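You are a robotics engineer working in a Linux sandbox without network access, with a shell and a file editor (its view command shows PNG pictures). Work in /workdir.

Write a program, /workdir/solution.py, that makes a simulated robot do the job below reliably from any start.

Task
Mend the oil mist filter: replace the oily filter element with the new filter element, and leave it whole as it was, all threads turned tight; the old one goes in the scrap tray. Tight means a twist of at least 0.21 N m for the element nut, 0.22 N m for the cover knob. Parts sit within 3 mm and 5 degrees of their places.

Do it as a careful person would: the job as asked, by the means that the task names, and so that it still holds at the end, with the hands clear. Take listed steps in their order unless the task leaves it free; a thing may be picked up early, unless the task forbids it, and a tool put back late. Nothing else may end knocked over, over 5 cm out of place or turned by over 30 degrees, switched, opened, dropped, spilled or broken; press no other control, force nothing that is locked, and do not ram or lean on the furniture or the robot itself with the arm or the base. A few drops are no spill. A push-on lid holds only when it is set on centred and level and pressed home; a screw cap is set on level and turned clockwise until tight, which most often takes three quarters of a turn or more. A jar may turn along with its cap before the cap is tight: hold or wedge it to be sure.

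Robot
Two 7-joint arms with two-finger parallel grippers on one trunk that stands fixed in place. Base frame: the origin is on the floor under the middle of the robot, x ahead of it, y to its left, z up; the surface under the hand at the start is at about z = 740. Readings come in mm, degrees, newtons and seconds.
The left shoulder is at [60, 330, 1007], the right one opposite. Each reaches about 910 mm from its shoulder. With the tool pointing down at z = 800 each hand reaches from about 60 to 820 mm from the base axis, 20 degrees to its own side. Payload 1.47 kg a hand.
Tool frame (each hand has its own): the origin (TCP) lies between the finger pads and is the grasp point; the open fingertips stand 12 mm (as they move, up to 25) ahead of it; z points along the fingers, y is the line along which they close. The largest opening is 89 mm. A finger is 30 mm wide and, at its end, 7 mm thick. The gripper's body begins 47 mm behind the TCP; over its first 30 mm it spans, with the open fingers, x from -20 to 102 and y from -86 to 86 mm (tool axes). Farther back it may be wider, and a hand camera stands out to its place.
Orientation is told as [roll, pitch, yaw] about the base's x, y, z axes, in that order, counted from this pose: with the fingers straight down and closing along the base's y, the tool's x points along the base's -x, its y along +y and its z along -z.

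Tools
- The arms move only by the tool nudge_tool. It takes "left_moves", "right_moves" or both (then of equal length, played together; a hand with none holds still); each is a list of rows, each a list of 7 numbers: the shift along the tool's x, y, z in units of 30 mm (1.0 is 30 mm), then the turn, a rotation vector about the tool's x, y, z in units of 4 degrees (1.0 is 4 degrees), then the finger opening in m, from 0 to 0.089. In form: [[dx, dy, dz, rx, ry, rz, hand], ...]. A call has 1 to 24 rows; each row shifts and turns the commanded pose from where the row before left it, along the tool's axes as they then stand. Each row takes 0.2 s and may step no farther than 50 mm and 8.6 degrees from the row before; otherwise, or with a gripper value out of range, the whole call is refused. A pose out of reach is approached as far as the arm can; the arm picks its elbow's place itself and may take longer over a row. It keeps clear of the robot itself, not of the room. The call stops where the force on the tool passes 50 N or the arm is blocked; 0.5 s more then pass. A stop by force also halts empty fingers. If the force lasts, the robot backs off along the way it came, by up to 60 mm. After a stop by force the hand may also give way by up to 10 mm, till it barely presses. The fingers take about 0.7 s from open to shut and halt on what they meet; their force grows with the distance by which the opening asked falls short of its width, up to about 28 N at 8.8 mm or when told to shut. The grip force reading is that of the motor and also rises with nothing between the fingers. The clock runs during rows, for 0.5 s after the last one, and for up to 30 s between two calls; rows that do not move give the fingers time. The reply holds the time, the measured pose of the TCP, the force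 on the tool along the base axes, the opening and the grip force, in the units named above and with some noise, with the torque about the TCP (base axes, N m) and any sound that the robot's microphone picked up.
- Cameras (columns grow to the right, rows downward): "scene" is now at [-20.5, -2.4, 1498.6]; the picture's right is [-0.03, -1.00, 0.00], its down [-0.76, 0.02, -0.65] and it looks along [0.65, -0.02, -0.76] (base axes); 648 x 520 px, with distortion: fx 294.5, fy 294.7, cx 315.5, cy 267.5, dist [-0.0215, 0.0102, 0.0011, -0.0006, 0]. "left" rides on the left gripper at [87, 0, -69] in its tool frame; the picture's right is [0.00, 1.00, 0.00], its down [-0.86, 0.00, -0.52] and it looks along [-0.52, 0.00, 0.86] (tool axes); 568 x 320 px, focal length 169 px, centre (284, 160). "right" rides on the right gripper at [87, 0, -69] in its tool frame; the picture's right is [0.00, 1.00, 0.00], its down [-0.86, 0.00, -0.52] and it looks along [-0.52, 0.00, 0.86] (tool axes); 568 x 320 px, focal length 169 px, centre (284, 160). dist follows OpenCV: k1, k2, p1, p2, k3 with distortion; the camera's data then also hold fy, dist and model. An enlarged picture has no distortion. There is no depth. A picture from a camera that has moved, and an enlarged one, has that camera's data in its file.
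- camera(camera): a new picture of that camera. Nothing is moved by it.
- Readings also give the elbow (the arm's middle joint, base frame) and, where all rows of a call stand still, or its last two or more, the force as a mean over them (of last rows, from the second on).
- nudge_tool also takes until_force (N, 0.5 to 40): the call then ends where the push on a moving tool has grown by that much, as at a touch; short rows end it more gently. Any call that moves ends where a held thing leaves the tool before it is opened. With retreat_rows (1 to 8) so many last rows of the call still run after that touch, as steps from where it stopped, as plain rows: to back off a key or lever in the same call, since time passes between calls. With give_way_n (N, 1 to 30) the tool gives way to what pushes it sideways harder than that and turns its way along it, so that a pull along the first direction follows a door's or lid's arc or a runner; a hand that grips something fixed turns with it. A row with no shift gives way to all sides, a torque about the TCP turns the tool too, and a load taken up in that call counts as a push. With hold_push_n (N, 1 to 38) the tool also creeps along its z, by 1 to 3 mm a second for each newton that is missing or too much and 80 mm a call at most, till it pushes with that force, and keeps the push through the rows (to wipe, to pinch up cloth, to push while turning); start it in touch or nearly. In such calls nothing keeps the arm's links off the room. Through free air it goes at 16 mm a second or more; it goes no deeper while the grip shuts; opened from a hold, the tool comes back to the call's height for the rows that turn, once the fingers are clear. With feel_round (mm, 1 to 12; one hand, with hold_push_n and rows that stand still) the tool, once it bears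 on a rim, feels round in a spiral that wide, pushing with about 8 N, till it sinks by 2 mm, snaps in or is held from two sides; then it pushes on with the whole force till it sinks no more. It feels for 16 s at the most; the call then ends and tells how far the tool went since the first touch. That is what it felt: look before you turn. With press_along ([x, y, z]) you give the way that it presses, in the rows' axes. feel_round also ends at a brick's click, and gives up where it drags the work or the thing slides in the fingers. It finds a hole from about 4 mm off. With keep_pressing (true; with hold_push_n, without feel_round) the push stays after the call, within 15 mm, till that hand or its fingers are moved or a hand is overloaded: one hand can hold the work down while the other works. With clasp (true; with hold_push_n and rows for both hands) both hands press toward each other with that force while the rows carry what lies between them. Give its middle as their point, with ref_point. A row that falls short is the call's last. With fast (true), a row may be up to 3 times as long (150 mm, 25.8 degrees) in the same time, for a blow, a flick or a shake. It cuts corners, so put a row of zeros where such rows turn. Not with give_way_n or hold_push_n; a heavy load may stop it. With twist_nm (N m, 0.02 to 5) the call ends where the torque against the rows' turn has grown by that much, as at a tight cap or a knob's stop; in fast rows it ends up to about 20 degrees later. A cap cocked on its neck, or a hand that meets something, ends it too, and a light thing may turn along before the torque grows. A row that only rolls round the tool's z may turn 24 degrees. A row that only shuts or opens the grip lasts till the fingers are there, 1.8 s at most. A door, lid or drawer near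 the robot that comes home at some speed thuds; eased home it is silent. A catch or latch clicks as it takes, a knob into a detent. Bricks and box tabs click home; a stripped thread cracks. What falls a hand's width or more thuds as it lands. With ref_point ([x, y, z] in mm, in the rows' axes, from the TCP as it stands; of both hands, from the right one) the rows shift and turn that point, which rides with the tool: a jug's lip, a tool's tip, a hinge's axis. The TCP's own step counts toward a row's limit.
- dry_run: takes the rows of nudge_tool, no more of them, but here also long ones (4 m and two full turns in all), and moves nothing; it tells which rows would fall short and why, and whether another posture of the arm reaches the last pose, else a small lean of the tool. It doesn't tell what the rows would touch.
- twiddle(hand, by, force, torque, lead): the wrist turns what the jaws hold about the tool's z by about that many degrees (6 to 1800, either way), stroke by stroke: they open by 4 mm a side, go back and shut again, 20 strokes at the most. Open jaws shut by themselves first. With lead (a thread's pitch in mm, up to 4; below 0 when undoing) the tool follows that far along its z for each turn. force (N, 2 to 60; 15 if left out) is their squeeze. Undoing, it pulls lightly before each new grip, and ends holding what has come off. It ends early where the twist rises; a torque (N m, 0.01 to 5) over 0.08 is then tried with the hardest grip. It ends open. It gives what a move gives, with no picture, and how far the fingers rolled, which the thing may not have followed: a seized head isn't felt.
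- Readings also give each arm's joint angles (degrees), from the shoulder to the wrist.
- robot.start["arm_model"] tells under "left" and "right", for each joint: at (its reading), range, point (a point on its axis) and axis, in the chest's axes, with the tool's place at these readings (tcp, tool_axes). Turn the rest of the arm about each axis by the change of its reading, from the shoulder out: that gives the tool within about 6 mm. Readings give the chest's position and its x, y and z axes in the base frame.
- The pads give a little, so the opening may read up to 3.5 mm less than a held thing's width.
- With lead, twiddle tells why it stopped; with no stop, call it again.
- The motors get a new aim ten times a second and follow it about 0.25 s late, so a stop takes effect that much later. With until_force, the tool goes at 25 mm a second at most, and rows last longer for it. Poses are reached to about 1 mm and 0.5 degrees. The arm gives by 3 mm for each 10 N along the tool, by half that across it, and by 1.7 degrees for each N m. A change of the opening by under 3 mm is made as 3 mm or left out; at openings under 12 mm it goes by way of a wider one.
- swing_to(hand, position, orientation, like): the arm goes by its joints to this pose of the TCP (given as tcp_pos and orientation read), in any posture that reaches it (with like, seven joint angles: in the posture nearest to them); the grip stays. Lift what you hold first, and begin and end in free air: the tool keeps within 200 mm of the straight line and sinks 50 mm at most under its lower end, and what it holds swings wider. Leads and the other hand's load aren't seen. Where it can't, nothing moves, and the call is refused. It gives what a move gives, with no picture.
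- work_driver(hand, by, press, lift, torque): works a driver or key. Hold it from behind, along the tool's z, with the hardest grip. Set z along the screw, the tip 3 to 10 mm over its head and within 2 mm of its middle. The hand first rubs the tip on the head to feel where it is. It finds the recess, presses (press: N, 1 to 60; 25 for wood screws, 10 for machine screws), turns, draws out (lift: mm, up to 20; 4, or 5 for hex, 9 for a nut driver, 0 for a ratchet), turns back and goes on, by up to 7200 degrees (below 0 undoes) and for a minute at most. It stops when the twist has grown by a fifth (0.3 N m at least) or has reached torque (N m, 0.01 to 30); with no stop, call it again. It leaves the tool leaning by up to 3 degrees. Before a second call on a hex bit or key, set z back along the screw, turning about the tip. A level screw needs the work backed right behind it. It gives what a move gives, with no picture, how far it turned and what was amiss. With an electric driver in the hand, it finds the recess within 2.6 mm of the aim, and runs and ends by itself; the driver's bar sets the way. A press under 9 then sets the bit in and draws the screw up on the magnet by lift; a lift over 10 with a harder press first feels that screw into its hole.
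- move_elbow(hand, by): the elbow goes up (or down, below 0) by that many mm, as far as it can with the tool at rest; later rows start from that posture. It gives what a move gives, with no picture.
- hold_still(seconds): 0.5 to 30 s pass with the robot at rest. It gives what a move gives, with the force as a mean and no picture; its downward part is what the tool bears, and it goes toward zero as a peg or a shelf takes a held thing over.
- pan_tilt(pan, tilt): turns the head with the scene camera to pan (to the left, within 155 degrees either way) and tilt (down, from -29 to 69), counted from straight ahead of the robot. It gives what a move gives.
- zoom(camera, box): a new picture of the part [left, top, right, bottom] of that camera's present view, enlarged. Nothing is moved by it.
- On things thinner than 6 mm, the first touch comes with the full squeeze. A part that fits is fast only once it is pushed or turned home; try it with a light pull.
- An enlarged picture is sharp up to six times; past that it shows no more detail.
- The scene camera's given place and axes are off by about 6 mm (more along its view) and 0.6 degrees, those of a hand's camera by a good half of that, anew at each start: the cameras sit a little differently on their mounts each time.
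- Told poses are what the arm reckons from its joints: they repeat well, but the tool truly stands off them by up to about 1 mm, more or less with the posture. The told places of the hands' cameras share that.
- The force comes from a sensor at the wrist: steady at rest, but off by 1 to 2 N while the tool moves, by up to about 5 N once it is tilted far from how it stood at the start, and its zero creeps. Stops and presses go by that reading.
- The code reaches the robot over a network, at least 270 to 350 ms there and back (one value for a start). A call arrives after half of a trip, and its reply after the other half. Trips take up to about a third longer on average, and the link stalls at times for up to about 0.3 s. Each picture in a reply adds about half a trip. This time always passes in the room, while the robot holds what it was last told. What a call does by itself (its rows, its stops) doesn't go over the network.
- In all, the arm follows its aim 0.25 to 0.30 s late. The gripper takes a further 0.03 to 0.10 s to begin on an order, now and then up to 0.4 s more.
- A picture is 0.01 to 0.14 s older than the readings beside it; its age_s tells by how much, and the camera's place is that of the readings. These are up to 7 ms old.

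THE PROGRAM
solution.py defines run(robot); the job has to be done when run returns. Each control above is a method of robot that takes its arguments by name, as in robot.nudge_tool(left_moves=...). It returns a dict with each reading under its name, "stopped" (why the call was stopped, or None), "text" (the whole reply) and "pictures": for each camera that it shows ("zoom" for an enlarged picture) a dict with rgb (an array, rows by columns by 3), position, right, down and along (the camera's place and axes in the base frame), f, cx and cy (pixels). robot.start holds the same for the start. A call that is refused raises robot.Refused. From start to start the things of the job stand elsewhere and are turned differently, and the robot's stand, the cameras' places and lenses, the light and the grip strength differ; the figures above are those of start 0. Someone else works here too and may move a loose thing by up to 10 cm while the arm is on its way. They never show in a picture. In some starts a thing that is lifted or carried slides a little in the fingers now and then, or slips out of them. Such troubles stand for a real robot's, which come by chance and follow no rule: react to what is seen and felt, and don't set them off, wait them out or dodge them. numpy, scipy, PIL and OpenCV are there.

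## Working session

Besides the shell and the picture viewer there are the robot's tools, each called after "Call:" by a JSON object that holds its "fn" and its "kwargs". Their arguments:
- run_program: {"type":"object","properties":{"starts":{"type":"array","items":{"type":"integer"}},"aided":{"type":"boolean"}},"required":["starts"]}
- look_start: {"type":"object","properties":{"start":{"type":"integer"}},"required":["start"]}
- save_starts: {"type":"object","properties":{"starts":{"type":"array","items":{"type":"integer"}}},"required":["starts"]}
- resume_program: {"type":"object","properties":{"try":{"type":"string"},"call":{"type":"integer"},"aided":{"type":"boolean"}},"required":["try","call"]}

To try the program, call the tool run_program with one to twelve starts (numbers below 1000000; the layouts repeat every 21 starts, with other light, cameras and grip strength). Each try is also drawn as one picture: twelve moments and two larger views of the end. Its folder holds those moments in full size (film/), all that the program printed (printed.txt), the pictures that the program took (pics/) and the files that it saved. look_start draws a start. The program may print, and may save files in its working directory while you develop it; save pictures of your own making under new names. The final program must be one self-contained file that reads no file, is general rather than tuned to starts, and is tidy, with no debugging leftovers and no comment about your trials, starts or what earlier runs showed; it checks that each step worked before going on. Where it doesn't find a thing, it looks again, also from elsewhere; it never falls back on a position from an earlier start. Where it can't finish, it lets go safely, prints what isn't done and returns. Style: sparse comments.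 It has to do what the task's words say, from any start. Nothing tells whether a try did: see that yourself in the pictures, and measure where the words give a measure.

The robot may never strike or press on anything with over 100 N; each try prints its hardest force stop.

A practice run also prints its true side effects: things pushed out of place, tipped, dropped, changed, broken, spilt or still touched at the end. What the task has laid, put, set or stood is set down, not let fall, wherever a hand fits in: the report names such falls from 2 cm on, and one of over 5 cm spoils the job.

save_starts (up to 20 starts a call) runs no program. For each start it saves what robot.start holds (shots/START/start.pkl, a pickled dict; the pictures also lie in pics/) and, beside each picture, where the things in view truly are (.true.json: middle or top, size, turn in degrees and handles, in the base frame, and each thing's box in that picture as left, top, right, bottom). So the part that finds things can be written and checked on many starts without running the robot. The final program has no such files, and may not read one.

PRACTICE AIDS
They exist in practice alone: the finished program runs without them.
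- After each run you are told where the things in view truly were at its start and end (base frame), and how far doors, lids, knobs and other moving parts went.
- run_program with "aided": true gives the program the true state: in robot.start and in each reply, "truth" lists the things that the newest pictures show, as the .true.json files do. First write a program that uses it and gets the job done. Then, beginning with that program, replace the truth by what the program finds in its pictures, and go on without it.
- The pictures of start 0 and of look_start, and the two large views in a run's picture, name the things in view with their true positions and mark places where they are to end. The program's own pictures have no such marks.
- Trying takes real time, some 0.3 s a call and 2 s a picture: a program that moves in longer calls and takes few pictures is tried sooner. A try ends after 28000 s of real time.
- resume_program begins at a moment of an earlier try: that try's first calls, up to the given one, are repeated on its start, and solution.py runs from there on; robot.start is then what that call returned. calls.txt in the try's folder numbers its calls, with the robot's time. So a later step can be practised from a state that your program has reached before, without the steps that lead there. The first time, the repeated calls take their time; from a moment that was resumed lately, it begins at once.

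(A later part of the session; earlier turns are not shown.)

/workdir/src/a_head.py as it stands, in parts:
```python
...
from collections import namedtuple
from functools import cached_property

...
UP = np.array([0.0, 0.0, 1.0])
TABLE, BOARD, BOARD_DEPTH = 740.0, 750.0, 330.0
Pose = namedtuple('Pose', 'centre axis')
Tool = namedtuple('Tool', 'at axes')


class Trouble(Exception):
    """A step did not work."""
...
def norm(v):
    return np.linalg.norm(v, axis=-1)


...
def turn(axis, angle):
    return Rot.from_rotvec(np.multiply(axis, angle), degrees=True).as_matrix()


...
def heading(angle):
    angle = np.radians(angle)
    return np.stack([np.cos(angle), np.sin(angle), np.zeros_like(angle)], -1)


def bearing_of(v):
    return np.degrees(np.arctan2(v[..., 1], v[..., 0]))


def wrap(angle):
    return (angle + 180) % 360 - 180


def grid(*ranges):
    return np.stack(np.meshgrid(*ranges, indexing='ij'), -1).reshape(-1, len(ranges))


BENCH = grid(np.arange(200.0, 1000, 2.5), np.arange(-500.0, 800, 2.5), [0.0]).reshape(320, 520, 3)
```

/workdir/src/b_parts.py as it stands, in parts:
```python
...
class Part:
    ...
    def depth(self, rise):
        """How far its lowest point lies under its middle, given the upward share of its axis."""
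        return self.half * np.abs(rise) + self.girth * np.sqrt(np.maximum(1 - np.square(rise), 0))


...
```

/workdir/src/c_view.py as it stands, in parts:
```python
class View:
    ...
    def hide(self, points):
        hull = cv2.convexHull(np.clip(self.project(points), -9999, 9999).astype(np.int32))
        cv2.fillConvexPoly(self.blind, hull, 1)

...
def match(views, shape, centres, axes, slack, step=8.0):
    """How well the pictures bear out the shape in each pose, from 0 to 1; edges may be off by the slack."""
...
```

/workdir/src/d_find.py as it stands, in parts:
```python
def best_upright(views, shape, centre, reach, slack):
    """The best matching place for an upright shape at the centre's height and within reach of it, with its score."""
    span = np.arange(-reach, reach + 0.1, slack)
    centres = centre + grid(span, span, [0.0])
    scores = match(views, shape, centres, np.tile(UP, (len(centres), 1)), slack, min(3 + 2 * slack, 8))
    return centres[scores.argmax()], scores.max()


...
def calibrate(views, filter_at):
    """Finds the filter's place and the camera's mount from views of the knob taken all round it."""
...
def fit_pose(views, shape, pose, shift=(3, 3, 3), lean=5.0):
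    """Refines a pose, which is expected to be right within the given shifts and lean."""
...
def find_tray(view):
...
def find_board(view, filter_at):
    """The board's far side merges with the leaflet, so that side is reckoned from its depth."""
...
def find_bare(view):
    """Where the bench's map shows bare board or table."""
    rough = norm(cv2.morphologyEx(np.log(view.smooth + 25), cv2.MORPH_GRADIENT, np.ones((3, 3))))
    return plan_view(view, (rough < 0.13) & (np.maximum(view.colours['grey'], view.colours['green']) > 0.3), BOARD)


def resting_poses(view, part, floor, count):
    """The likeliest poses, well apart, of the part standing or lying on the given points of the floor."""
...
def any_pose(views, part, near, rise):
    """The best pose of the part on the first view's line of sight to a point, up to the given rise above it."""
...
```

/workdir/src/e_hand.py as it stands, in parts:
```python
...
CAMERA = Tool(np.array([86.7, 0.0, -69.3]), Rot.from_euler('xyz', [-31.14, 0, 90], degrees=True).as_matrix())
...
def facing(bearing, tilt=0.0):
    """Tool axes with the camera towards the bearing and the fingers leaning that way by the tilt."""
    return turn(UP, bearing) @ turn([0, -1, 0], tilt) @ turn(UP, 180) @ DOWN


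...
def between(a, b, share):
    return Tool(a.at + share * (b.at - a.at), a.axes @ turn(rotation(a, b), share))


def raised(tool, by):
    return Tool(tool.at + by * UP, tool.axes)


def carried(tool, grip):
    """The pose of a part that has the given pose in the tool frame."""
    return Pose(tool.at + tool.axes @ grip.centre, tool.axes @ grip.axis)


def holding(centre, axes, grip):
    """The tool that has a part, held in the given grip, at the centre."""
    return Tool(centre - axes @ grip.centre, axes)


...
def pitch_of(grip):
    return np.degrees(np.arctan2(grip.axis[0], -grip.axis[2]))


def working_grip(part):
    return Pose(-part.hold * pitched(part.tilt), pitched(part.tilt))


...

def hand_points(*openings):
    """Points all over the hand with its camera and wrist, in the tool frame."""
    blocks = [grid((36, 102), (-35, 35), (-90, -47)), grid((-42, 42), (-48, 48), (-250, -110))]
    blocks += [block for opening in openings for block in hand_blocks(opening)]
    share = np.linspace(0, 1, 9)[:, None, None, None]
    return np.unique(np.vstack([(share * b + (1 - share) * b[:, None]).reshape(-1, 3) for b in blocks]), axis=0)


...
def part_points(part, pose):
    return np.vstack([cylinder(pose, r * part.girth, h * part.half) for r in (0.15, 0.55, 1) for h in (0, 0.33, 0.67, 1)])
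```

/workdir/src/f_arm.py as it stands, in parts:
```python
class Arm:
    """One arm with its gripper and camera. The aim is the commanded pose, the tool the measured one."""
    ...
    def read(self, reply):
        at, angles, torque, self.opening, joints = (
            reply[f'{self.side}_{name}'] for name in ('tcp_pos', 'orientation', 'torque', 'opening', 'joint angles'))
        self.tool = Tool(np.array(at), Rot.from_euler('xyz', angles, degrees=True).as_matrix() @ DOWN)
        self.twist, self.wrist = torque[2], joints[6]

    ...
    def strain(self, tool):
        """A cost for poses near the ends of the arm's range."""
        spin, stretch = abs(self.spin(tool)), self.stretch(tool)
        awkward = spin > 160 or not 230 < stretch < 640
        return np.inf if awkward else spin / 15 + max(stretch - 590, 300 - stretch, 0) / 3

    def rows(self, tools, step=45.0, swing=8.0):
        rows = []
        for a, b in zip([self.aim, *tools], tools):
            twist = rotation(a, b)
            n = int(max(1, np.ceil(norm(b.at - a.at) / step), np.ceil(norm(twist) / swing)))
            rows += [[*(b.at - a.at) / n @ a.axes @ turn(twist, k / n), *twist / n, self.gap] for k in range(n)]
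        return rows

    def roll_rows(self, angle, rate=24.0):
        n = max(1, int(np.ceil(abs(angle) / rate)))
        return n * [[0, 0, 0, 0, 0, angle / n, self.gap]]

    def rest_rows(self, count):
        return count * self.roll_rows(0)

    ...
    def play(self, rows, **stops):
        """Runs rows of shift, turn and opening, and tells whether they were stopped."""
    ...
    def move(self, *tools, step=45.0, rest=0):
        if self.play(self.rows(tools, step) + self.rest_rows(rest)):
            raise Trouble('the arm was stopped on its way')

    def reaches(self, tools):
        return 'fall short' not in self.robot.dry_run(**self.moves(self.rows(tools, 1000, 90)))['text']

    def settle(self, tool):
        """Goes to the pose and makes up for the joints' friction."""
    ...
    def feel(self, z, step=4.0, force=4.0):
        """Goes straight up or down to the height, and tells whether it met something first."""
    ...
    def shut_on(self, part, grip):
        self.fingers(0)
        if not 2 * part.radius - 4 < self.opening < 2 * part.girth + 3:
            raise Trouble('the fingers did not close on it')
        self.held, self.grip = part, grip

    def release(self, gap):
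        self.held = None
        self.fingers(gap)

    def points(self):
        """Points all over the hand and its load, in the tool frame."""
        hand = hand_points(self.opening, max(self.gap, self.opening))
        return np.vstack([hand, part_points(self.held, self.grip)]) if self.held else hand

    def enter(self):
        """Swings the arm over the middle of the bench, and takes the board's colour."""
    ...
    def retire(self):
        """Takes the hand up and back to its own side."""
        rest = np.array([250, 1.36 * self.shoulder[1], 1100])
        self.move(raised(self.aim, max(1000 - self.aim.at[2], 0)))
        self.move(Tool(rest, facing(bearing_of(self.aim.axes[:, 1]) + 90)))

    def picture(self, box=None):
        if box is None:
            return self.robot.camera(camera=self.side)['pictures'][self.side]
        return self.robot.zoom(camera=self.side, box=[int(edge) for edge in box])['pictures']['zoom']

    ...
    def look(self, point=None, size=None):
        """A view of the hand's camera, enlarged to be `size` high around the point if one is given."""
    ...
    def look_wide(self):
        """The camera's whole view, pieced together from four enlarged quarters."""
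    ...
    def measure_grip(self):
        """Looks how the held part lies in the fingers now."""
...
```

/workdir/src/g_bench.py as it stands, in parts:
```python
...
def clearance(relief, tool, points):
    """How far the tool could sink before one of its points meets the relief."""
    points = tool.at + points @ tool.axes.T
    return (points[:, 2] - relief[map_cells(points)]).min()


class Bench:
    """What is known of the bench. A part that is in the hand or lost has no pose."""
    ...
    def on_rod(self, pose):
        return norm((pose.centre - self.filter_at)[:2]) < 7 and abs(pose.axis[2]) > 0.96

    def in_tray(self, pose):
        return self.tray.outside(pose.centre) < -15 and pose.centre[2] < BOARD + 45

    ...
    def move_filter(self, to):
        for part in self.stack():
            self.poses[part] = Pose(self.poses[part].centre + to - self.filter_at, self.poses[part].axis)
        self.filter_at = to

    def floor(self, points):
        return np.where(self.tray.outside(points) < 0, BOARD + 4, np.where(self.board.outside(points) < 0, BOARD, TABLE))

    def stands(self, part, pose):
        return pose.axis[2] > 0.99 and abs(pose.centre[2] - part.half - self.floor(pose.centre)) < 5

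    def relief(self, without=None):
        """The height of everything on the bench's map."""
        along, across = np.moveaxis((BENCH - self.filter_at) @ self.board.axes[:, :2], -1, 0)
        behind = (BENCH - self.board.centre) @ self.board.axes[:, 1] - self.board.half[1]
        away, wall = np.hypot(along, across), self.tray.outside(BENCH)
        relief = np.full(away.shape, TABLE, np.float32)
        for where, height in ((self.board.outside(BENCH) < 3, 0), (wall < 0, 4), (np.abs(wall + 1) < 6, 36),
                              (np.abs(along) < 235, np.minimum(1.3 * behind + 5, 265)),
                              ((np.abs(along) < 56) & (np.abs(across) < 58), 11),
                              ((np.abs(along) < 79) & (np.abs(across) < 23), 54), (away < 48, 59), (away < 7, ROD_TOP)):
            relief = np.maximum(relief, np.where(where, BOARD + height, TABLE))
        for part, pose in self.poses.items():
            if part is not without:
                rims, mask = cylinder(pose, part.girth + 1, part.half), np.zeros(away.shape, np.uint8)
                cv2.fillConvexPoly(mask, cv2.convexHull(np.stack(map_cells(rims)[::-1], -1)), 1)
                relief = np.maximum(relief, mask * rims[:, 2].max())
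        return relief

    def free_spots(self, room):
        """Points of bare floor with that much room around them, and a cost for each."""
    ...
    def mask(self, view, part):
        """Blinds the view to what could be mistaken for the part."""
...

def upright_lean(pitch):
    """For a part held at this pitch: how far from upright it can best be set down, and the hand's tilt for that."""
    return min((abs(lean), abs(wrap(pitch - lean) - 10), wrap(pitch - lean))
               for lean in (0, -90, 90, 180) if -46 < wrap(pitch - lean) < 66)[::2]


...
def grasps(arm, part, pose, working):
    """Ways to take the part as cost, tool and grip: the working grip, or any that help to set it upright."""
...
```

```bash
cd /workdir && python3 - <<'E'
p='src/a_head.py';s=open(p).read()
s=s.replace("from functools import cached_property","from functools import cache, cached_property")
s=s.replace("Tool = namedtuple('Tool', 'at axes')\n","Tool = namedtuple('Tool', 'at axes')\nGrasp = namedtuple('Grasp', 'tool grip gap')\n")
open(p,'w').write(s)
p='src/e_hand.py';s=open(p).read()
s=s.replace("def hand_points(","@cache\ndef hand_points(")
open(p,'w').write(s)
p='src/f_arm.py';s=open(p).read()
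s=s.replace("swing=8.0","swing=8.4").replace("hand_points(self.opening, max(self.gap, self.opening))","hand_points(round(self.opening), round(self.gap or self.opening))")
open(p,'w').write(s)
p='src/g_bench.py';s=open(p).read()
s=s.replace('''    def relief(self, without=None):
        """The height of everything on the bench's map."""''','''    def relief(self, without=None, margin=0):
        """The height of everything on the bench's map, widened by the margin."""''')
s=s.replace('''rims[:, 2].max())
        return relief
''','''rims[:, 2].max())
        return cv2.dilate(relief, cv2.getStructuringElement(cv2.MORPH_ELLIPSE, (2 * int(margin / 2.5) + 1,) * 2))
''')
open(p,'w').write(s)
E
cat > src/h_job.py <<'E'
class Mover:
    """Moves one arm at a time over the bench, and picks up and puts down parts."""

    def __init__(self, robot):
        self.left, self.right = Arm(robot, 'left'), Arm(robot, 'right')
        self.arm, self.bench = None, None

    def use(self, arm):
        if arm is not self.arm:
            (self.right if arm is self.left else self.left).retire()
            self.arm = arm
            arm.enter()

    def hover(self, tool):
        """The pose straight over this one that just clears everything near it."""
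        return raised(tool, max(20 - clearance(self.bench.relief(margin=25), tool, self.arm.points()), 0))

    def route(self, goal):
        """Waypoints from the hand's pose to over the goal, at a height that clears everything between."""
        arm, stops = self.arm, [self.arm.aim, goal]
        relief, points = self.bench.relief(margin=15), arm.points()
        if norm((goal.at - arm.aim.at)[:2]) > 30:
            relief = np.maximum(relief, BOARD + 85)
        if abs(arm.spin(goal) - arm.spin(arm.aim)) > 160:
            middle = between(*stops, 0.5).at
            stops.insert(1, Tool(middle, facing(arm.bearing(middle))))
        path = [between(a, b, share) for a, b in zip(stops, stops[1:]) for share in np.linspace(0, 1, 25)]
        height = max(tool.at[2] - clearance(relief, tool, points) for tool in path) + 16
        return [raised(tool, max(height - tool.at[2], 0)) for tool in stops]

    def travel(self, goal):
        """Goes to the goal; near the board it feels its way, as things there may have been moved."""
        arm, route = self.arm, self.route(goal)
        lowest = goal.at[2] + (arm.points() @ goal.axes[2]).min()
        spare = np.clip(BOARD + 100 - lowest, 0, route[-1].at[2] - goal.at[2])
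        arm.move(*route, raised(goal, spare), step=30 if arm.held else 45)
        if spare > 0 and arm.feel(goal.at[2], step=5):
            raise Trouble('something is in the way')

    def vantage(self, point, side=0.0, back=50.0, height=200.0):
        """A pose from which the hand's camera sees the point."""
        arm = self.arm
        out = heading(arm.bearing(point))
        at = point - back * out + side * np.cross(UP, out) + height * UP
        away = norm((at - arm.shoulder)[:2])
        excess = away - np.clip(away, 280, 650)
        at -= excess * heading(arm.bearing(at))
        return self.hover(Tool(at, facing(arm.bearing(at), np.clip(25 + excess / 6, 0, 60))))

    def choose_grasp(self, part, pose, working):
        """The best grasp that is clear of other things and in reach, or None."""
        arm, relief, refused = self.arm, self.bench.relief(without=part), []
        options = grasps(arm, part, pose, working)
        for gap in (part.gap, part.gap - 8):
            points = hand_points(gap, 2 * part.radius)
            for _, tool, grip in options:
                if len(refused) > 12 or clearance(relief, tool, points) < 0 or any(tool.axes is r for r in refused):
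                    continue
                if arm.reaches([*self.route(tool), tool]):
                    return Grasp(tool, grip, gap)
                refused.append(tool.axes)
        return None

    def reach_round(self, grasp):
        """Brings the open fingers down round a part."""
        arm, z = self.arm, grasp.tool.at[2]
        arm.gap = min(grasp.gap, 89)
        self.travel(self.hover(grasp.tool))
        if arm.feel(z) and arm.tool.at[2] > z + 3.5:
            raise Trouble('the fingers met something on the way to it')
        arm.settle(raised(grasp.tool, max(arm.aim.at[2] - z, 0)))

    def lift(self):
        arm = self.arm
        top = self.hover(arm.aim).at[2]
        if arm.feel(arm.aim.at[2] + 8, step=2, force=8) or arm.feel(max(top, arm.aim.at[2] + 1), step=5, force=8):
            raise Trouble('it is stuck')

    def pick(self, part, grasp):
        self.reach_round(grasp)
        self.arm.shut_on(part, grasp.grip)
        del self.bench.poses[part]
        self.lift()

    def resting(self, spot, bearing):
        """The tool that stands the held part on the spot, or lays it there if it cannot stand."""
        arm = self.arm
        axes = facing(bearing, upright_lean(pitch_of(arm.grip))[1])
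        tool = holding(spot, axes, arm.grip)
        return raised(tool, spot[2] - tool.at[2] - (arm.points() @ axes[2]).min())

    def choose_place(self, spots, costs):
        arm, relief = self.arm, self.bench.relief(margin=5)
        points = np.vstack([arm.points(), hand_points(min(arm.held.gap, 89))])
        options = [(costs[k], spots[k], arm.bearing(spots[k]) + spin) for k in np.argsort(costs)[:120]
                   for spin in (0, 30, -30, 60, -60, 90, -90)]
        options = [(cost + arm.strain(tool), spot, bearing, tool) for cost, spot, bearing in options
                   for tool in [self.resting(spot, bearing)]]
        clear = (option for option in sorted(options, key=lambda option: option[0])
                 if option[0] < np.inf and clearance(relief, option[3], points) > -1)
        for _, (_, spot, bearing, tool) in zip(range(12), clear):
            if arm.reaches([*self.route(tool), tool]):
                return spot, bearing
        raise Trouble('there is no place to put it')

    def put_down(self, spots, costs):
        """Sets the held part down on one of the spots, and tells whether the floor was where it should be."""
        arm, part = self.arm, self.arm.held
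        spot, bearing = self.choose_place(spots, costs)
        self.travel(self.hover(self.resting(spot, bearing)))
        arm.measure_grip()
        tool = self.resting(spot, bearing)
        self.travel(self.hover(tool))
        touched = arm.feel(tool.at[2] + 8, step=5) or arm.feel(tool.at[2] - 20, step=2.5)
        if not touched or arm.tool.at[2] > tool.at[2] + 16:
            self.bench.bare &= norm((BENCH - spot)[..., :2]) > 50
            self.lift()
            return False
        centre, axis = carried(tool, arm.grip)
        self.bench.poses[part] = Pose(np.array([*centre[:2], spot[2] + part.depth(axis[2])]), snapped(part, axis))
        arm.release(part.gap)
        arm.move(self.hover(arm.aim), step=25)
        return True

    def park(self):
        for _ in range(3):
            part = self.arm.held
            standing = upright_lean(pitch_of(self.arm.grip))[0] != 90
            spots, costs = self.bench.free_spots(12 + (part.girth if standing else part.size + 10))
            if self.put_down(spots, costs + np.maximum(norm((spots - self.left.shoulder)[:, :2]) - 600, 0) / 3):
                return
        raise Trouble('it could not be set down')

    def let_go(self):
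        """Lowers what the hand holds onto whatever is under it, opens the hand and takes it up."""
        arm = self.arm
        try:
            if arm.held:
                arm.feel(TABLE)
        except Slipped:
            pass
        arm.release(max(arm.opening + 16, 60))
        arm.play(arm.rows([raised(arm.aim, max(980 - arm.aim.at[2], 0))], 25))


class Finder(Mover):
    """Keeps the knowledge of the bench up to date by looking."""

    def survey(self):
        """Finds the filter, board, tray and new element, and calibrates the left camera on the knob."""
        self.use(self.left)
        arm, places = self.left, grid(np.arange(350, 900, 3.0), np.arange(-300, 600, 3.0), [BOARD])
        filter_at = board = tray = None
        for x, y in ((520, 132), (440, 250), (540, -20), (580, 330)):
            at = np.array([x, y, 1070])
            arm.move(Tool(at, facing(arm.bearing(at), 35)), rest=1)
            view = arm.look_wide()
            if filter_at is None:
                scores = match([view], FILTER_SHAPE, places, np.tile(UP, (len(places), 1)), 2)
                filter_at = places[scores.argmax()] if scores.max() > 0.12 else None
            if filter_at is not None:
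                board, tray = board or find_board(view, filter_at), tray or find_tray(view)
            if board and tray:
                break
        else:
            raise Trouble('the filter, its board or the scrap tray is not to be seen')
        bench = self.bench = Bench(filter_at, board, tray, find_bare(view))
        bench.mask(view, NEW)
        for pose in resting_poses(view, NEW, bench.floor_points(), 1):
            bench.poses[NEW] = Pose(pose.centre, snapped(NEW, pose.axis))
        self.travel(self.vantage(filter_at + [0, 180, 0], back=170, height=300))
        bench.bare |= find_bare(arm.look())
        self.calibrate_camera()

    def calibrate_camera(self):
        arm, bench = self.left, self.bench
        for _ in range(3):
            knob, bearing = bench.seat(KNOB).centre, arm.bearing(bench.filter_at)
            self.travel(self.vantage(knob, back=90, height=130))
            views = [arm.look(knob - 28 * UP, 130)]
            arm.move(Tool(knob + 57 * UP, facing(bearing)))
            for angle in (0, 120, -240):
                arm.play(arm.roll_rows(angle) + arm.rest_rows(1))
                views.append(arm.look(knob, 80))
            filter_at, mount, score = calibrate(views, bench.filter_at)
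            if score > 0.1:
                arm.mount = mount
                bench.move_filter(filter_at)
                arm.play(arm.roll_rows(120))
                return
        raise Trouble('the cover knob cannot be made out')

    def locate_filter(self):
        """Looks straight down on the filter, which is loose and may have shifted, and returns that view."""
        arm, bench = self.arm, self.bench
        stack = sorted(bench.stack(), key=lambda part: -part.seat)
        shape = HOUSING_SHAPE if KNOB in stack else HOUSING_SHAPE + ROD_SHAPE
        for part in stack[:1]:
            shape += part.shape.raised(bench.poses[part].centre[2] - bench.filter_at[2])
        for reach in (10, 120, 10):
            axes = facing(arm.bearing(bench.filter_at), arm.held.tilt if arm.held else stack[0].tilt if stack else 0)
            over = self.hover(Tool(bench.filter_at, axes))
            back = max((axes @ CAMERA.at) @ heading(arm.bearing(over.at)) - 10, 70 if arm.held else 0)
            self.travel(Tool(over.at - back * heading(arm.bearing(over.at)), axes))
            view = arm.look(bench.filter_at + 90 * UP, 100 + 2 * reach)
            if arm.held:
                view.hide(part_points(arm.held, carried(arm.tool, arm.grip)))
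            near = best_upright([view], shape, bench.filter_at, reach, 1 + reach / 60)[0]
            pose = fit_pose([view], shape, Pose(near, UP), (2, 2, 0.01), 0.01)
            if score_of([view], HOUSING_SHAPE, pose) > 0.12:
                bench.move_filter(pose.centre)
                if reach == 10:
                    return view
        raise Trouble('the housing cannot be made out')

    def locate_tray(self):
        arm, bench = self.arm, self.bench
        for side, back in ((0, 140), (100, 220), (-100, 220), (0, 20)):
            self.travel(self.vantage(bench.tray.centre, side, back, 230))
            tray = find_tray(arm.look())
            if tray:
                bench.tray = tray
                return
        raise Trouble('the scrap tray is not to be seen')

    def confirm(self, part, pose):
        """Looks whether the part is still at or close to this pose, and returns its pose if so."""
        arm, bench = self.arm, self.bench
        if bench.on_rod(pose):
            view, pose = self.locate_filter(), bench.poses[part]
        else:
            grasp = bench.stands(part, pose) and self.choose_grasp(part, pose, True)
            if not grasp:
                self.travel(self.vantage(pose.centre))
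                return self.examine(part, pose.centre)
            arm.gap = min(grasp.gap, 89)
            self.travel(self.hover(grasp.tool))
            view = arm.look(pose.centre, 60 + 2 * part.size)
            near = best_upright([view], part.shape, pose.centre, 14, 1.0)[0]
            pose = Pose(fit_pose([view], part.shape, Pose(near, UP), (2, 2, 0.01), 0.01).centre, UP)
        return pose if score_of([view], part.shape, pose) > 0.15 else None

    def examine(self, part, near):
        """Looks from here and from two more places for the part in any pose near the point."""
        arm, bench, size = self.arm, self.bench, 110 + part.size
        rise = min(150, BOARD + 215 - near[2]) if norm((near - bench.filter_at)[:2]) < 110 else 25
        views = [arm.look(near, size)]
        pose = any_pose(views, part, near, rise)
        if score_of(views, part.shape, pose) < 0.15:
            return None
        for side in (-70, 70):
            self.travel(self.vantage(pose.centre, side, height=max(970 - pose.centre[2], 130)))
            views.append(arm.look(pose.centre, size))
        centre, axis = pose = any_pose(views, part, near, rise)
        if score_of(views, part.shape, pose) < 0.18:
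            return None
        pose = Pose(centre, snapped(part, axis))
        if bench.stands(part, Pose(centre, np.abs(pose.axis))):
            centre[2] = bench.floor(centre) + part.half
        return pose

    def search(self, part):
        arm, bench = self.arm, self.bench
        arm.gap = 89
        for shift in ((0, 0), (0, 250), (0, -250), (130, 0), (-170, 0), (-170, -300), (-170, 300)):
            tool = self.vantage(bench.filter_at + [*shift, 0], back=90, height=290)
            self.travel(tool)
            view = arm.look_wide()
            bench.mask(view, part)
            nears = [pose.centre for pose in resting_poses(view, part, bench.floor_points(), 3)]
            if not any(shift):
                nears.insert(min(len(nears), 1), bench.seat(part).centre)
            for near in nears:
                self.travel(tool)
                pose = self.examine(part, near)
                if pose:
                    return pose
        raise Trouble('it is not to be found')

    def find(self, part):
        self.use(self.left)
        pose = self.bench.poses.get(part)
        pose = pose and self.confirm(part, pose)
        if not pose:
            self.bench.poses.pop(part, None)
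            pose = self.search(part)
        self.bench.poses[part] = pose
        return pose


class Job(Finder):
    """The steps of the job. Each acts once on where its part is seen, and tells whether nothing was left to do."""

    def __init__(self, robot):
        super().__init__(robot)
        self.seated, self.tight = set(), set()

    def achieve(self, step, part):
        for _ in range(14):
            pose = self.find(part)
            try:
                if step(part, pose):
                    return
            except (Trouble, self.arm.robot.Refused) as trouble:
                print(f'{part.name}: {trouble}')
                self.let_go()
        raise Trouble('it keeps going wrong')

    def remove(self, part, pose):
        bench = self.bench
        if bench.on_rod(pose):
            self.take_off(part, pose)
            self.park()
        elif bench.stands(part, pose) and not bench.in_tray(pose) and self.choose_grasp(part, pose, True):
            return True
        else:
            self.stand_up(part, pose)
        return False

    def scrap(self, part, pose):
        bench = self.bench
        if not bench.on_rod(pose):
            self.locate_tray()
            if bench.in_tray(pose):
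                return True
        if self.take(part, pose):
            self.locate_tray()
            offsets = grid((0, -15, 15), (0, -8, 8), [4 - bench.tray.half[2]])
            if not self.put_down(bench.tray.centre + offsets @ bench.tray.axes.T, norm(offsets[:, :2])):
                self.park()
        return False

    def fit(self, part, pose):
        if not self.bench.on_rod(pose):
            self.seated.discard(part)
            if self.take(part, pose) and not self.put_on_rod(part):
                self.lift()
                self.park()
        elif part not in self.seated:
            self.remove(part, pose)
        elif part.thread and part not in self.tight:
            self.tighten(part, pose)
        else:
            return True
        return False

    def take(self, part, pose):
        """Takes the part in its working grip and returns True, or else works towards making that possible."""
        grasp = pose.axis[2] == 1 and self.choose_grasp(part, pose, True)
        if grasp:
            self.pick(part, grasp)
        else:
            self.stand_up(part, pose)
        return bool(grasp)

    def stand_up(self, part, pose):
        """Moves a part that lies badly to a free spot, and turns it by up to a quarter towards upright."""
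        grasp = self.choose_grasp(part, pose, False)
        if not grasp and grasps(self.right, part, pose, False):
            self.use(self.right)
            self.travel(self.vantage(pose.centre))
            grasp = self.choose_grasp(part, self.examine(part, pose.centre) or pose, False)
        if not grasp:
            raise Trouble('there is no way to grasp it')
        self.pick(part, grasp)
        self.park()

    def screwing_grasp(self, part, centre):
        grip = working_grip(part)
        return Grasp(holding(centre, facing(self.arm.bearing(centre)), grip), grip, part.gap)

    def comes_free(self):
        """Pulls lightly on the held part. If it holds, the hand goes back down."""
        arm, start = self.arm, self.arm.aim
        before = arm.tool.at[2]
        arm.move(raised(start, 4), rest=3)
        if arm.tool.at[2] > before + 2.2:
            return True
        arm.move(start)
        return False

    def wind_back(self, part, wrist):
        """Opens the fingers, rolls the wrist to this angle and grips again. Returns the torque's zero."""
        arm = self.arm
        arm.release(2 * part.radius + 10)
        arm.play(arm.roll_rows(arm.wrist - wrist))
        zero = arm.twist
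        arm.shut_on(part, working_grip(part))
        return zero

    def take_off(self, part, pose):
        arm = self.arm
        self.seated.discard(part)
        self.tight.discard(part)
        if not part.thread or pose.axis[2] < 1:
            grasp = self.choose_grasp(part, pose, pose.axis[2] == 1) or self.choose_grasp(part, pose, False)
            if not grasp:
                raise Trouble('there is no way to grasp it')
            return self.pick(part, grasp)
        self.reach_round(self.screwing_grasp(part, pose.centre))
        for _ in range(14):
            self.wind_back(part, -150)
            arm.play(arm.roll_rows(-300) + [[0, 0, -PITCH * 300 / 360, 0, 0, 0, 0]] + arm.rest_rows(1))
            self.bench.poses[part] = Pose(self.bench.poses[part].centre + PITCH * 300 / 360 * UP, UP)
            if self.comes_free():
                del self.bench.poses[part]
                return self.lift()
        raise Trouble('it does not come off its thread')

    def put_on_rod(self, part):
        """Lowers the held part onto the rod and starts its thread, if it has one. Tells whether that worked."""
        arm, bench = self.arm, self.bench
        self.locate_filter()
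        seat = bench.seat(part, part.thread).centre
        bearing = arm.bearing(seat) + (140 if part.thread else 0)
        self.travel(self.hover(holding(seat, facing(bearing, pitch_of(arm.grip)), arm.grip)))
        arm.measure_grip()
        goal = holding(seat, facing(bearing, pitch_of(arm.grip)), arm.grip)
        if abs(pitch_of(arm.grip) - part.tilt) > 12 or clearance(bench.relief(), goal, hand_points(2 * part.radius)) < -2:
            return False
        if not self.insert(goal, 6 if part.thread else 15) or part.thread and not self.catch_thread():
            return False
        bench.poses[part] = bench.seat(part, max(part.thread - 0.8, 0))
        self.seated.add(part)
        arm.release(part.gap)
        arm.move(self.hover(arm.aim), step=25)
        return True

    def insert(self, goal, lead):
        """Lowers the tool to the goal, aiming afresh `lead` over it. Where it catches on an edge, it tries all round."""
        arm, height = self.arm, self.hover(goal).at[2] - goal.at[2]
        for offset in [np.zeros(3), *1.2 * heading(np.arange(0, 360, 60)), *2.4 * heading(np.arange(30, 390, 45))]:
            tool = Tool(goal.at + offset, goal.axes)
            arm.settle(raised(tool, height))
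            if height <= lead or not arm.feel(goal.at[2] + lead):
                arm.settle(raised(tool, min(lead, height)))
                arm.feel(goal.at[2] - 10, step=2)
            height = arm.tool.at[2] - goal.at[2]
            if height < 2.2:
                return True
            height += 4
            arm.move(raised(arm.aim, 4))
        return False

    def catch_thread(self):
        """Turns the held part about its own axis under a light push, and tells whether its thread took."""
        arm = self.arm
        start = raised(arm.aim, -1.5)
        centre = carried(start, arm.grip).centre
        arm.move(start, *(holding(centre - PITCH * angle / 360 * UP, turn(UP, -angle) @ start.axes, arm.grip)
                          for angle in range(8, 281, 8)))
        arm.move(raised(arm.aim, 1.5), rest=2)
        return not self.comes_free()

    def tighten(self, part, pose):
        arm, bench = self.arm, self.bench
        self.reach_round(self.screwing_grasp(part, bench.seat(part, 1).centre))
        for _ in range(12):
            self.wind_back(part, 150)
            bench.poses[part] = bench.seat(part, max(pose.centre[2] - bench.seat(part).centre[2] - 0.83, 0))
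            pose = bench.poses[part]
            if arm.play(arm.roll_rows(300, 12.5), twist_nm=0.15) and self.nip_up(part) > 0.26:
                self.tight.add(part)
                bench.poses[part] = bench.seat(part)
                break
        else:
            self.seated.discard(part)
        arm.release(part.gap)
        arm.move(self.hover(arm.aim), step=25)

    def nip_up(self, part):
        """Turns the part in small steps till it is well tight, and returns the highest twist felt."""
        arm, peak = self.arm, 0.0
        zero = self.wind_back(part, arm.wrist + 90 if arm.wrist < -60 else arm.wrist + 15)
        for step in range(24):
            arm.play(arm.roll_rows(3) + arm.rest_rows(2))
            peak = max(peak, arm.twist - zero)
            if peak > 0.33 or step > 4 and peak < 0.08:
                break
        return peak


def run(robot):
    job = Job(robot)
    steps = [(f'take off the {part.name}', job.remove, part) for part in (KNOB, COVER, NUT, DISC)]
    steps += [(f'put the {OLD.name} in the scrap tray', job.scrap, OLD)]
    steps += [(f'fit the {part.name}', job.fit, part) for part in (NEW, DISC, NUT, COVER, KNOB)]
    try:
        job.survey()
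        while steps:
            job.achieve(*steps[0][1:])
            steps.pop(0)
        print('The filter is mended.')
    except (Trouble, robot.Refused) as trouble:
        print(f'Stopped: {trouble}. Not done: ' + '; '.join(step[0] for step in steps) + '.')
        job.let_go()
    job.arm.retire()
E
python3 - <<'E'
p='/workdir/src/g_bench.py';s=open(p).read()
s=s.replace('''    def stands(self''','''    def floor_points(self):
        points = grid(np.arange(250, 950, 4.0), np.arange(-450, 750, 4.0), [0.0])
        points[:, 2] = self.floor(points)
        return points[norm((points - self.filter_at)[:, :2]) > 30]

    def stands(self''')
s=s.replace('''def upright_lean(''','''def snapped(part, axis):
    """The axis, made exactly vertical if it nearly is."""
    axis = -axis if part.symmetric and axis[2] < 0 else axis
    return np.sign(axis[2]) * UP if abs(axis[2]) > 0.992 else axis


def upright_lean(''')
open(p,'w').write(s)
E
cat > dev/wrap.py <<'E'


# ---------------- practice-only logging ----------------
import pickle, builtins, time, traceback, functools
np.set_printoptions(precision=2, suppress=True, linewidth=250)
_LF = open('log.txt', 'w'); _LOG = []; _TR = {}; _S = dict(depth=0, t=0, job=None, stack=[])
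_NAME = {'oily element': 'oily filter element', 'new element': 'new filter element'}
def _log(*a): builtins.print(f"{_S['t']:6.1f}", ' ' * _S['depth'], *a, file=_LF, flush=True)
def print(*a): builtins.print(f"{_S['t']:.0f}", *a); _log('PRINT', *a)
def _fmt(x):
    if isinstance(x, Part): return x.name
    if isinstance(x, Tool): return f"T{x.at.round(1)} b{bearing_of(x.axes[:, 1]) + 90:.0f} t{np.degrees(np.arcsin(x.axes[2, 0])):.0f}"
    if isinstance(x, Pose): return f"P{x.centre.round(1)} a{x.axis.round(2)}"
    if isinstance(x, Grasp): return f"G({_fmt(x.tool)} {x.grip.centre.round(1)} p{pitch_of(x.grip):.0f} gap{x.gap})"
    if isinstance(x, np.ndarray): return str(x.round(2)) if x.size < 8 else '[..]'
    if isinstance(x, (tuple, list)): return '(' + ' '.join(map(_fmt, x[:4])) + ')'
    if isinstance(x, float): return f'{x:.2f}'
    if isinstance(x, (View, Shape, Arm)) or callable(x): return '.'
    return str(x)
def _truth(part):
    o = _TR.get(_NAME.get(part.name, part.name))
    return f" TRUE {o['centre']} yaw{o['yaw']} tilt{o['tilt']} @{o['t']}" if o else ''
def _trace(owner, name, enter=True):
    fn = getattr(owner, name) if isinstance(owner, type) else owner[name]
    @functools.wraps(fn)
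    def g(*a, **k):
        txt = name + ' ' + ' '.join(_fmt(x) for x in a if not isinstance(x, (Mover, Arm)))
        if enter: _log('>', txt)
        _S['depth'] += 1; _S['stack'].append(name)
        try: r = fn(*a, **k)
        finally: _S['depth'] -= 1; _S['stack'].pop()
        part = [x for x in a if isinstance(x, Part)]
        extra = ''
        if name == 'measure_grip': extra = f" grip{a[0].grip.centre} p{pitch_of(a[0].grip):.1f} world {_fmt(carried(a[0].tool, a[0].grip))}"; part = [a[0].held]
        if name == 'locate_filter': extra = f" {a[0].bench.filter_at} TRUE {_TR.get('mist filter housing', {}).get('centre')}"
        if name in ('settle', 'feel'): extra = f" at {a[0].tool.at.round(1)} f{_S['f']}"
        if r is not None or extra or not enter: _log('<' if enter else '=', name if enter else txt, '->', _fmt(r) + extra + (_truth(part[0]) if part else ''))
        return r
    setattr(owner, name, g) if isinstance(owner, type) else owner.__setitem__(name, g)
for _n in 'survey calibrate_camera locate_filter locate_tray confirm examine search find achieve take_off put_on_rod insert catch_thread tighten nip_up stand_up pick park put_down let_go reach_round lift'.split(): _trace(Job, _n)
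for _n in 'choose_grasp choose_place comes_free'.split(): _trace(Job, _n, False)
for _n in 'settle feel measure_grip'.split(): _trace(Arm, _n, False)
for _n in 'calibrate any_pose resting_poses'.split(): _trace(globals(), _n, False)
_score = score_of
def score_of(views, shape, pose):
    r = _score(views, shape, pose)
    if _S['stack'][-1] != 'any_pose': _log(f'score {r:.2f}', _fmt(pose))
    return r
class _Robot:
    def __init__(s, r): s.r, s.start, s.Refused, s.n = r, r.start, r.Refused, 0
    def __getattr__(s, name):
        def call(**k):
            if name == 'nudge_tool' and 'fault' in globals(): k = fault(k) or k
            r = getattr(s.r, name)(**k); s.n += 1; _S['t'] = r.get('clock', _S['t'])
            if r.get('pictures'):
                for o in r.get('truth') or []: _TR[o['name']] = dict(o, t=_S['t'])
            h = 'right' if 'right_moves' in k or k.get('hand') == 'right' else 'left'
            if name == 'dry_run':
                if 'short' in r['text']: _log('  dry', r['text'][:150])
            elif 'clock' in r:
                _S['f'] = np.array(r.get(h + '_mean force', r[h + '_wrist_force'])).round(1)
                ex = [l[:110] for l in r['text'].split('\n') if not l.startswith(('left', 'right', 'chest', 'head', 'clock'))]
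                _log(f" #{s.n} n{len(k.get(h + '_moves', []))}", r[h + '_tcp_pos'], r[h + '_orientation'], 'f', _S['f'], 'tq', r[h + '_torque'][2], 'op', r[h + '_opening'], 'q7', r[h + '_joint angles'][6], *ex)
            return r
        return call
_view = Arm.view
def _v(self, picture):
    v = _view(self, picture)
    _LOG.append(dict(tag='/'.join(_S['stack'][1:]), t=_S['t'], pic=dict(picture, position=v.told_at, rgb=cv2.imencode('.png', np.clip(picture['rgb'], 0, 255).astype(np.uint8))[1]),
                     p=self.tool.at, R=self.tool.axes, open=self.opening, mount=self.mount, white=self.white, held=self.held and self.held.name, grip=self.grip and tuple(self.grip), truth=list(_TR.values())))
    _log(f'  pic {len(_LOG) - 1}')
    return v
Arm.view = _v
_init = Job.__init__
def _i(self, robot): _init(self, robot); _S['job'] = self
Job.__init__ = _i
_run = run
def run(robot):
    try: _run(_Robot(robot))
    except Exception: _log(traceback.format_exc()); builtins.print(traceback.format_exc()[-600:])
    finally: pickle.dump(_LOG, open('log.pkl', 'wb'))
E
cat > build.sh <<'E'
#!/bin/bash
# build.sh [extra files]: final program, or with practice logging appended
cd /workdir
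python3 - "$@" <<'P'
import sys,glob
s='\n\n\n'.join(open(f).read().strip('\n') for f in sorted(glob.glob('src/*.py')))+'\n'
for f in sys.argv[1:]: s+=open(f).read()
open('solution.py','w').write(s)
compile(s,'solution.py','exec');print(len(s.split('\n')),'lines')
P
E
chmod +x build.sh; ./build.sh dev/wrap.py; python3 -m pyflakes solution.py 2>&1 | head
```

```text
1466 lines
python3.13: No module named pyflakes
```

Call:
{"fn": "run_program", "kwargs": {"starts": [0,2,5], "aided": true}}

```text
start 0: the program ran to its end; ended at 1085 s after 561 calls; force stops 0; side effects: none; picture: runs/010_start0/film.png
truly, at the start (base frame, mm): new filter element middle [687.0, -18.0, 780.0], turned 30.0 degrees; pressure disc middle [590.0, 180.0, 866.0], turned -90.0 degrees; filter cover middle [590.0, 180.0, 850.0], turned -90.0 degrees; element nut middle [590.0, 180.0, 878.0], turned -90.0 degrees; cover knob middle [590.0, 180.0, 908.0], turned -90.0 degrees; oily filter element middle [590.0, 180.0, 832.0], turned -90.0 degrees; scrap top [535.0, -90.0, 754.0], turned -90.0 degrees; scrap tray middle [535.0, -90.0, 767.0], turned -90.0 degrees
truly, at the end (base frame, mm): new filter element middle [590.0, 180.0, 832.0], turned 42.0 degrees; pressure disc middle [590.0, 180.0, 866.0], turned -91.0 degrees; filter cover middle [589.0, 180.0, 850.0], turned -91.0 degrees; element nut middle [589.0, 180.0, 878.0], turned -2.0 degrees; cover knob middle [589.0, 180.0, 908.0], turned 111.0 degrees; oily filter element middle [537.0, -91.0, 784.0], turned -116.0 degrees; scrap top [535.0, -90.0, 754.0], turned -90.0 degrees
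1080 The filter is mended.

start 2: the program ran to its end; ended at 1456 s after 757 calls; force stops 0; side effects: none; picture: runs/010_start2/film.png
truly, at the start (base frame, mm): new filter element middle [765.0, -29.0, 780.0], turned 76.0 degrees; pressure disc middle [640.0, 130.0, 866.0], turned -90.0 degrees; filter cover middle [640.0, 130.0, 850.0], turned -90.0 degrees; element nut middle [640.0, 130.0, 878.0], turned -90.0 degrees; cover knob middle [640.0, 130.0, 908.0], turned -90.0 degrees; oily filter element middle [640.0, 130.0, 832.0], turned -90.0 degrees; scrap top [585.0, -140.0, 754.0], turned -90.0 degrees
truly, at the end (base frame, mm): new filter element middle [639.0, 131.0, 832.0], turned 80.0 degrees; pressure disc middle [639.0, 131.0, 866.0], turned -93.0 degrees; filter cover middle [639.0, 131.0, 850.0], turned -90.0 degrees; element nut middle [639.0, 131.0, 878.0], turned 140.0 degrees; cover knob middle [639.0, 131.0, 908.0], turned 113.0 degrees; oily filter element middle [582.0, -137.0, 784.0], turned -113.0 degrees; scrap top [585.0, -139.0, 754.0], turned -90.0 degrees
1451 The filter is mended.

start 5: the program ran to its end; ended at 1719 s after 942 calls; force stops 0; side effects: none; picture: runs/010_start5/film.png
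truly, at the start (base frame, mm): new filter element middle [691.0, 147.0, 780.0], turned -95.0 degrees; pressure disc middle [590.0, 180.0, 866.0], turned -90.0 degrees; filter cover middle [590.0, 180.0, 850.0], turned -90.0 degrees; element nut middle [590.0, 180.0, 878.0], turned -90.0 degrees; cover knob middle [590.0, 180.0, 908.0], turned -90.0 degrees; oily filter element middle [590.0, 180.0, 832.0], turned -90.0 degrees; scrap top [535.0, -90.0, 754.0], turned -90.0 degrees; scrap tray middle [535.0, -90.0, 767.0], turned -90.0 degrees; mist filter housing middle [590.0, 180.0, 828.0], turned -90.0 degrees
truly, at the end (base frame, mm): new filter element middle [588.0, 181.0, 832.0], turned -125.0 degrees; pressure disc middle [588.0, 181.0, 866.0], turned -90.0 degrees; filter cover middle [588.0, 181.0, 850.0], turned -89.0 degrees; element nut middle [588.0, 181.0, 878.0], turned 175.0 degrees; cover knob middle [588.0, 181.0, 908.0], turned 104.0 degrees; oily filter element middle [535.0, -91.0, 784.0], turned -116.0 degrees; scrap top [534.0, -89.0, 754.0], turned -90.0 degrees
1714 The filter is mended.
```

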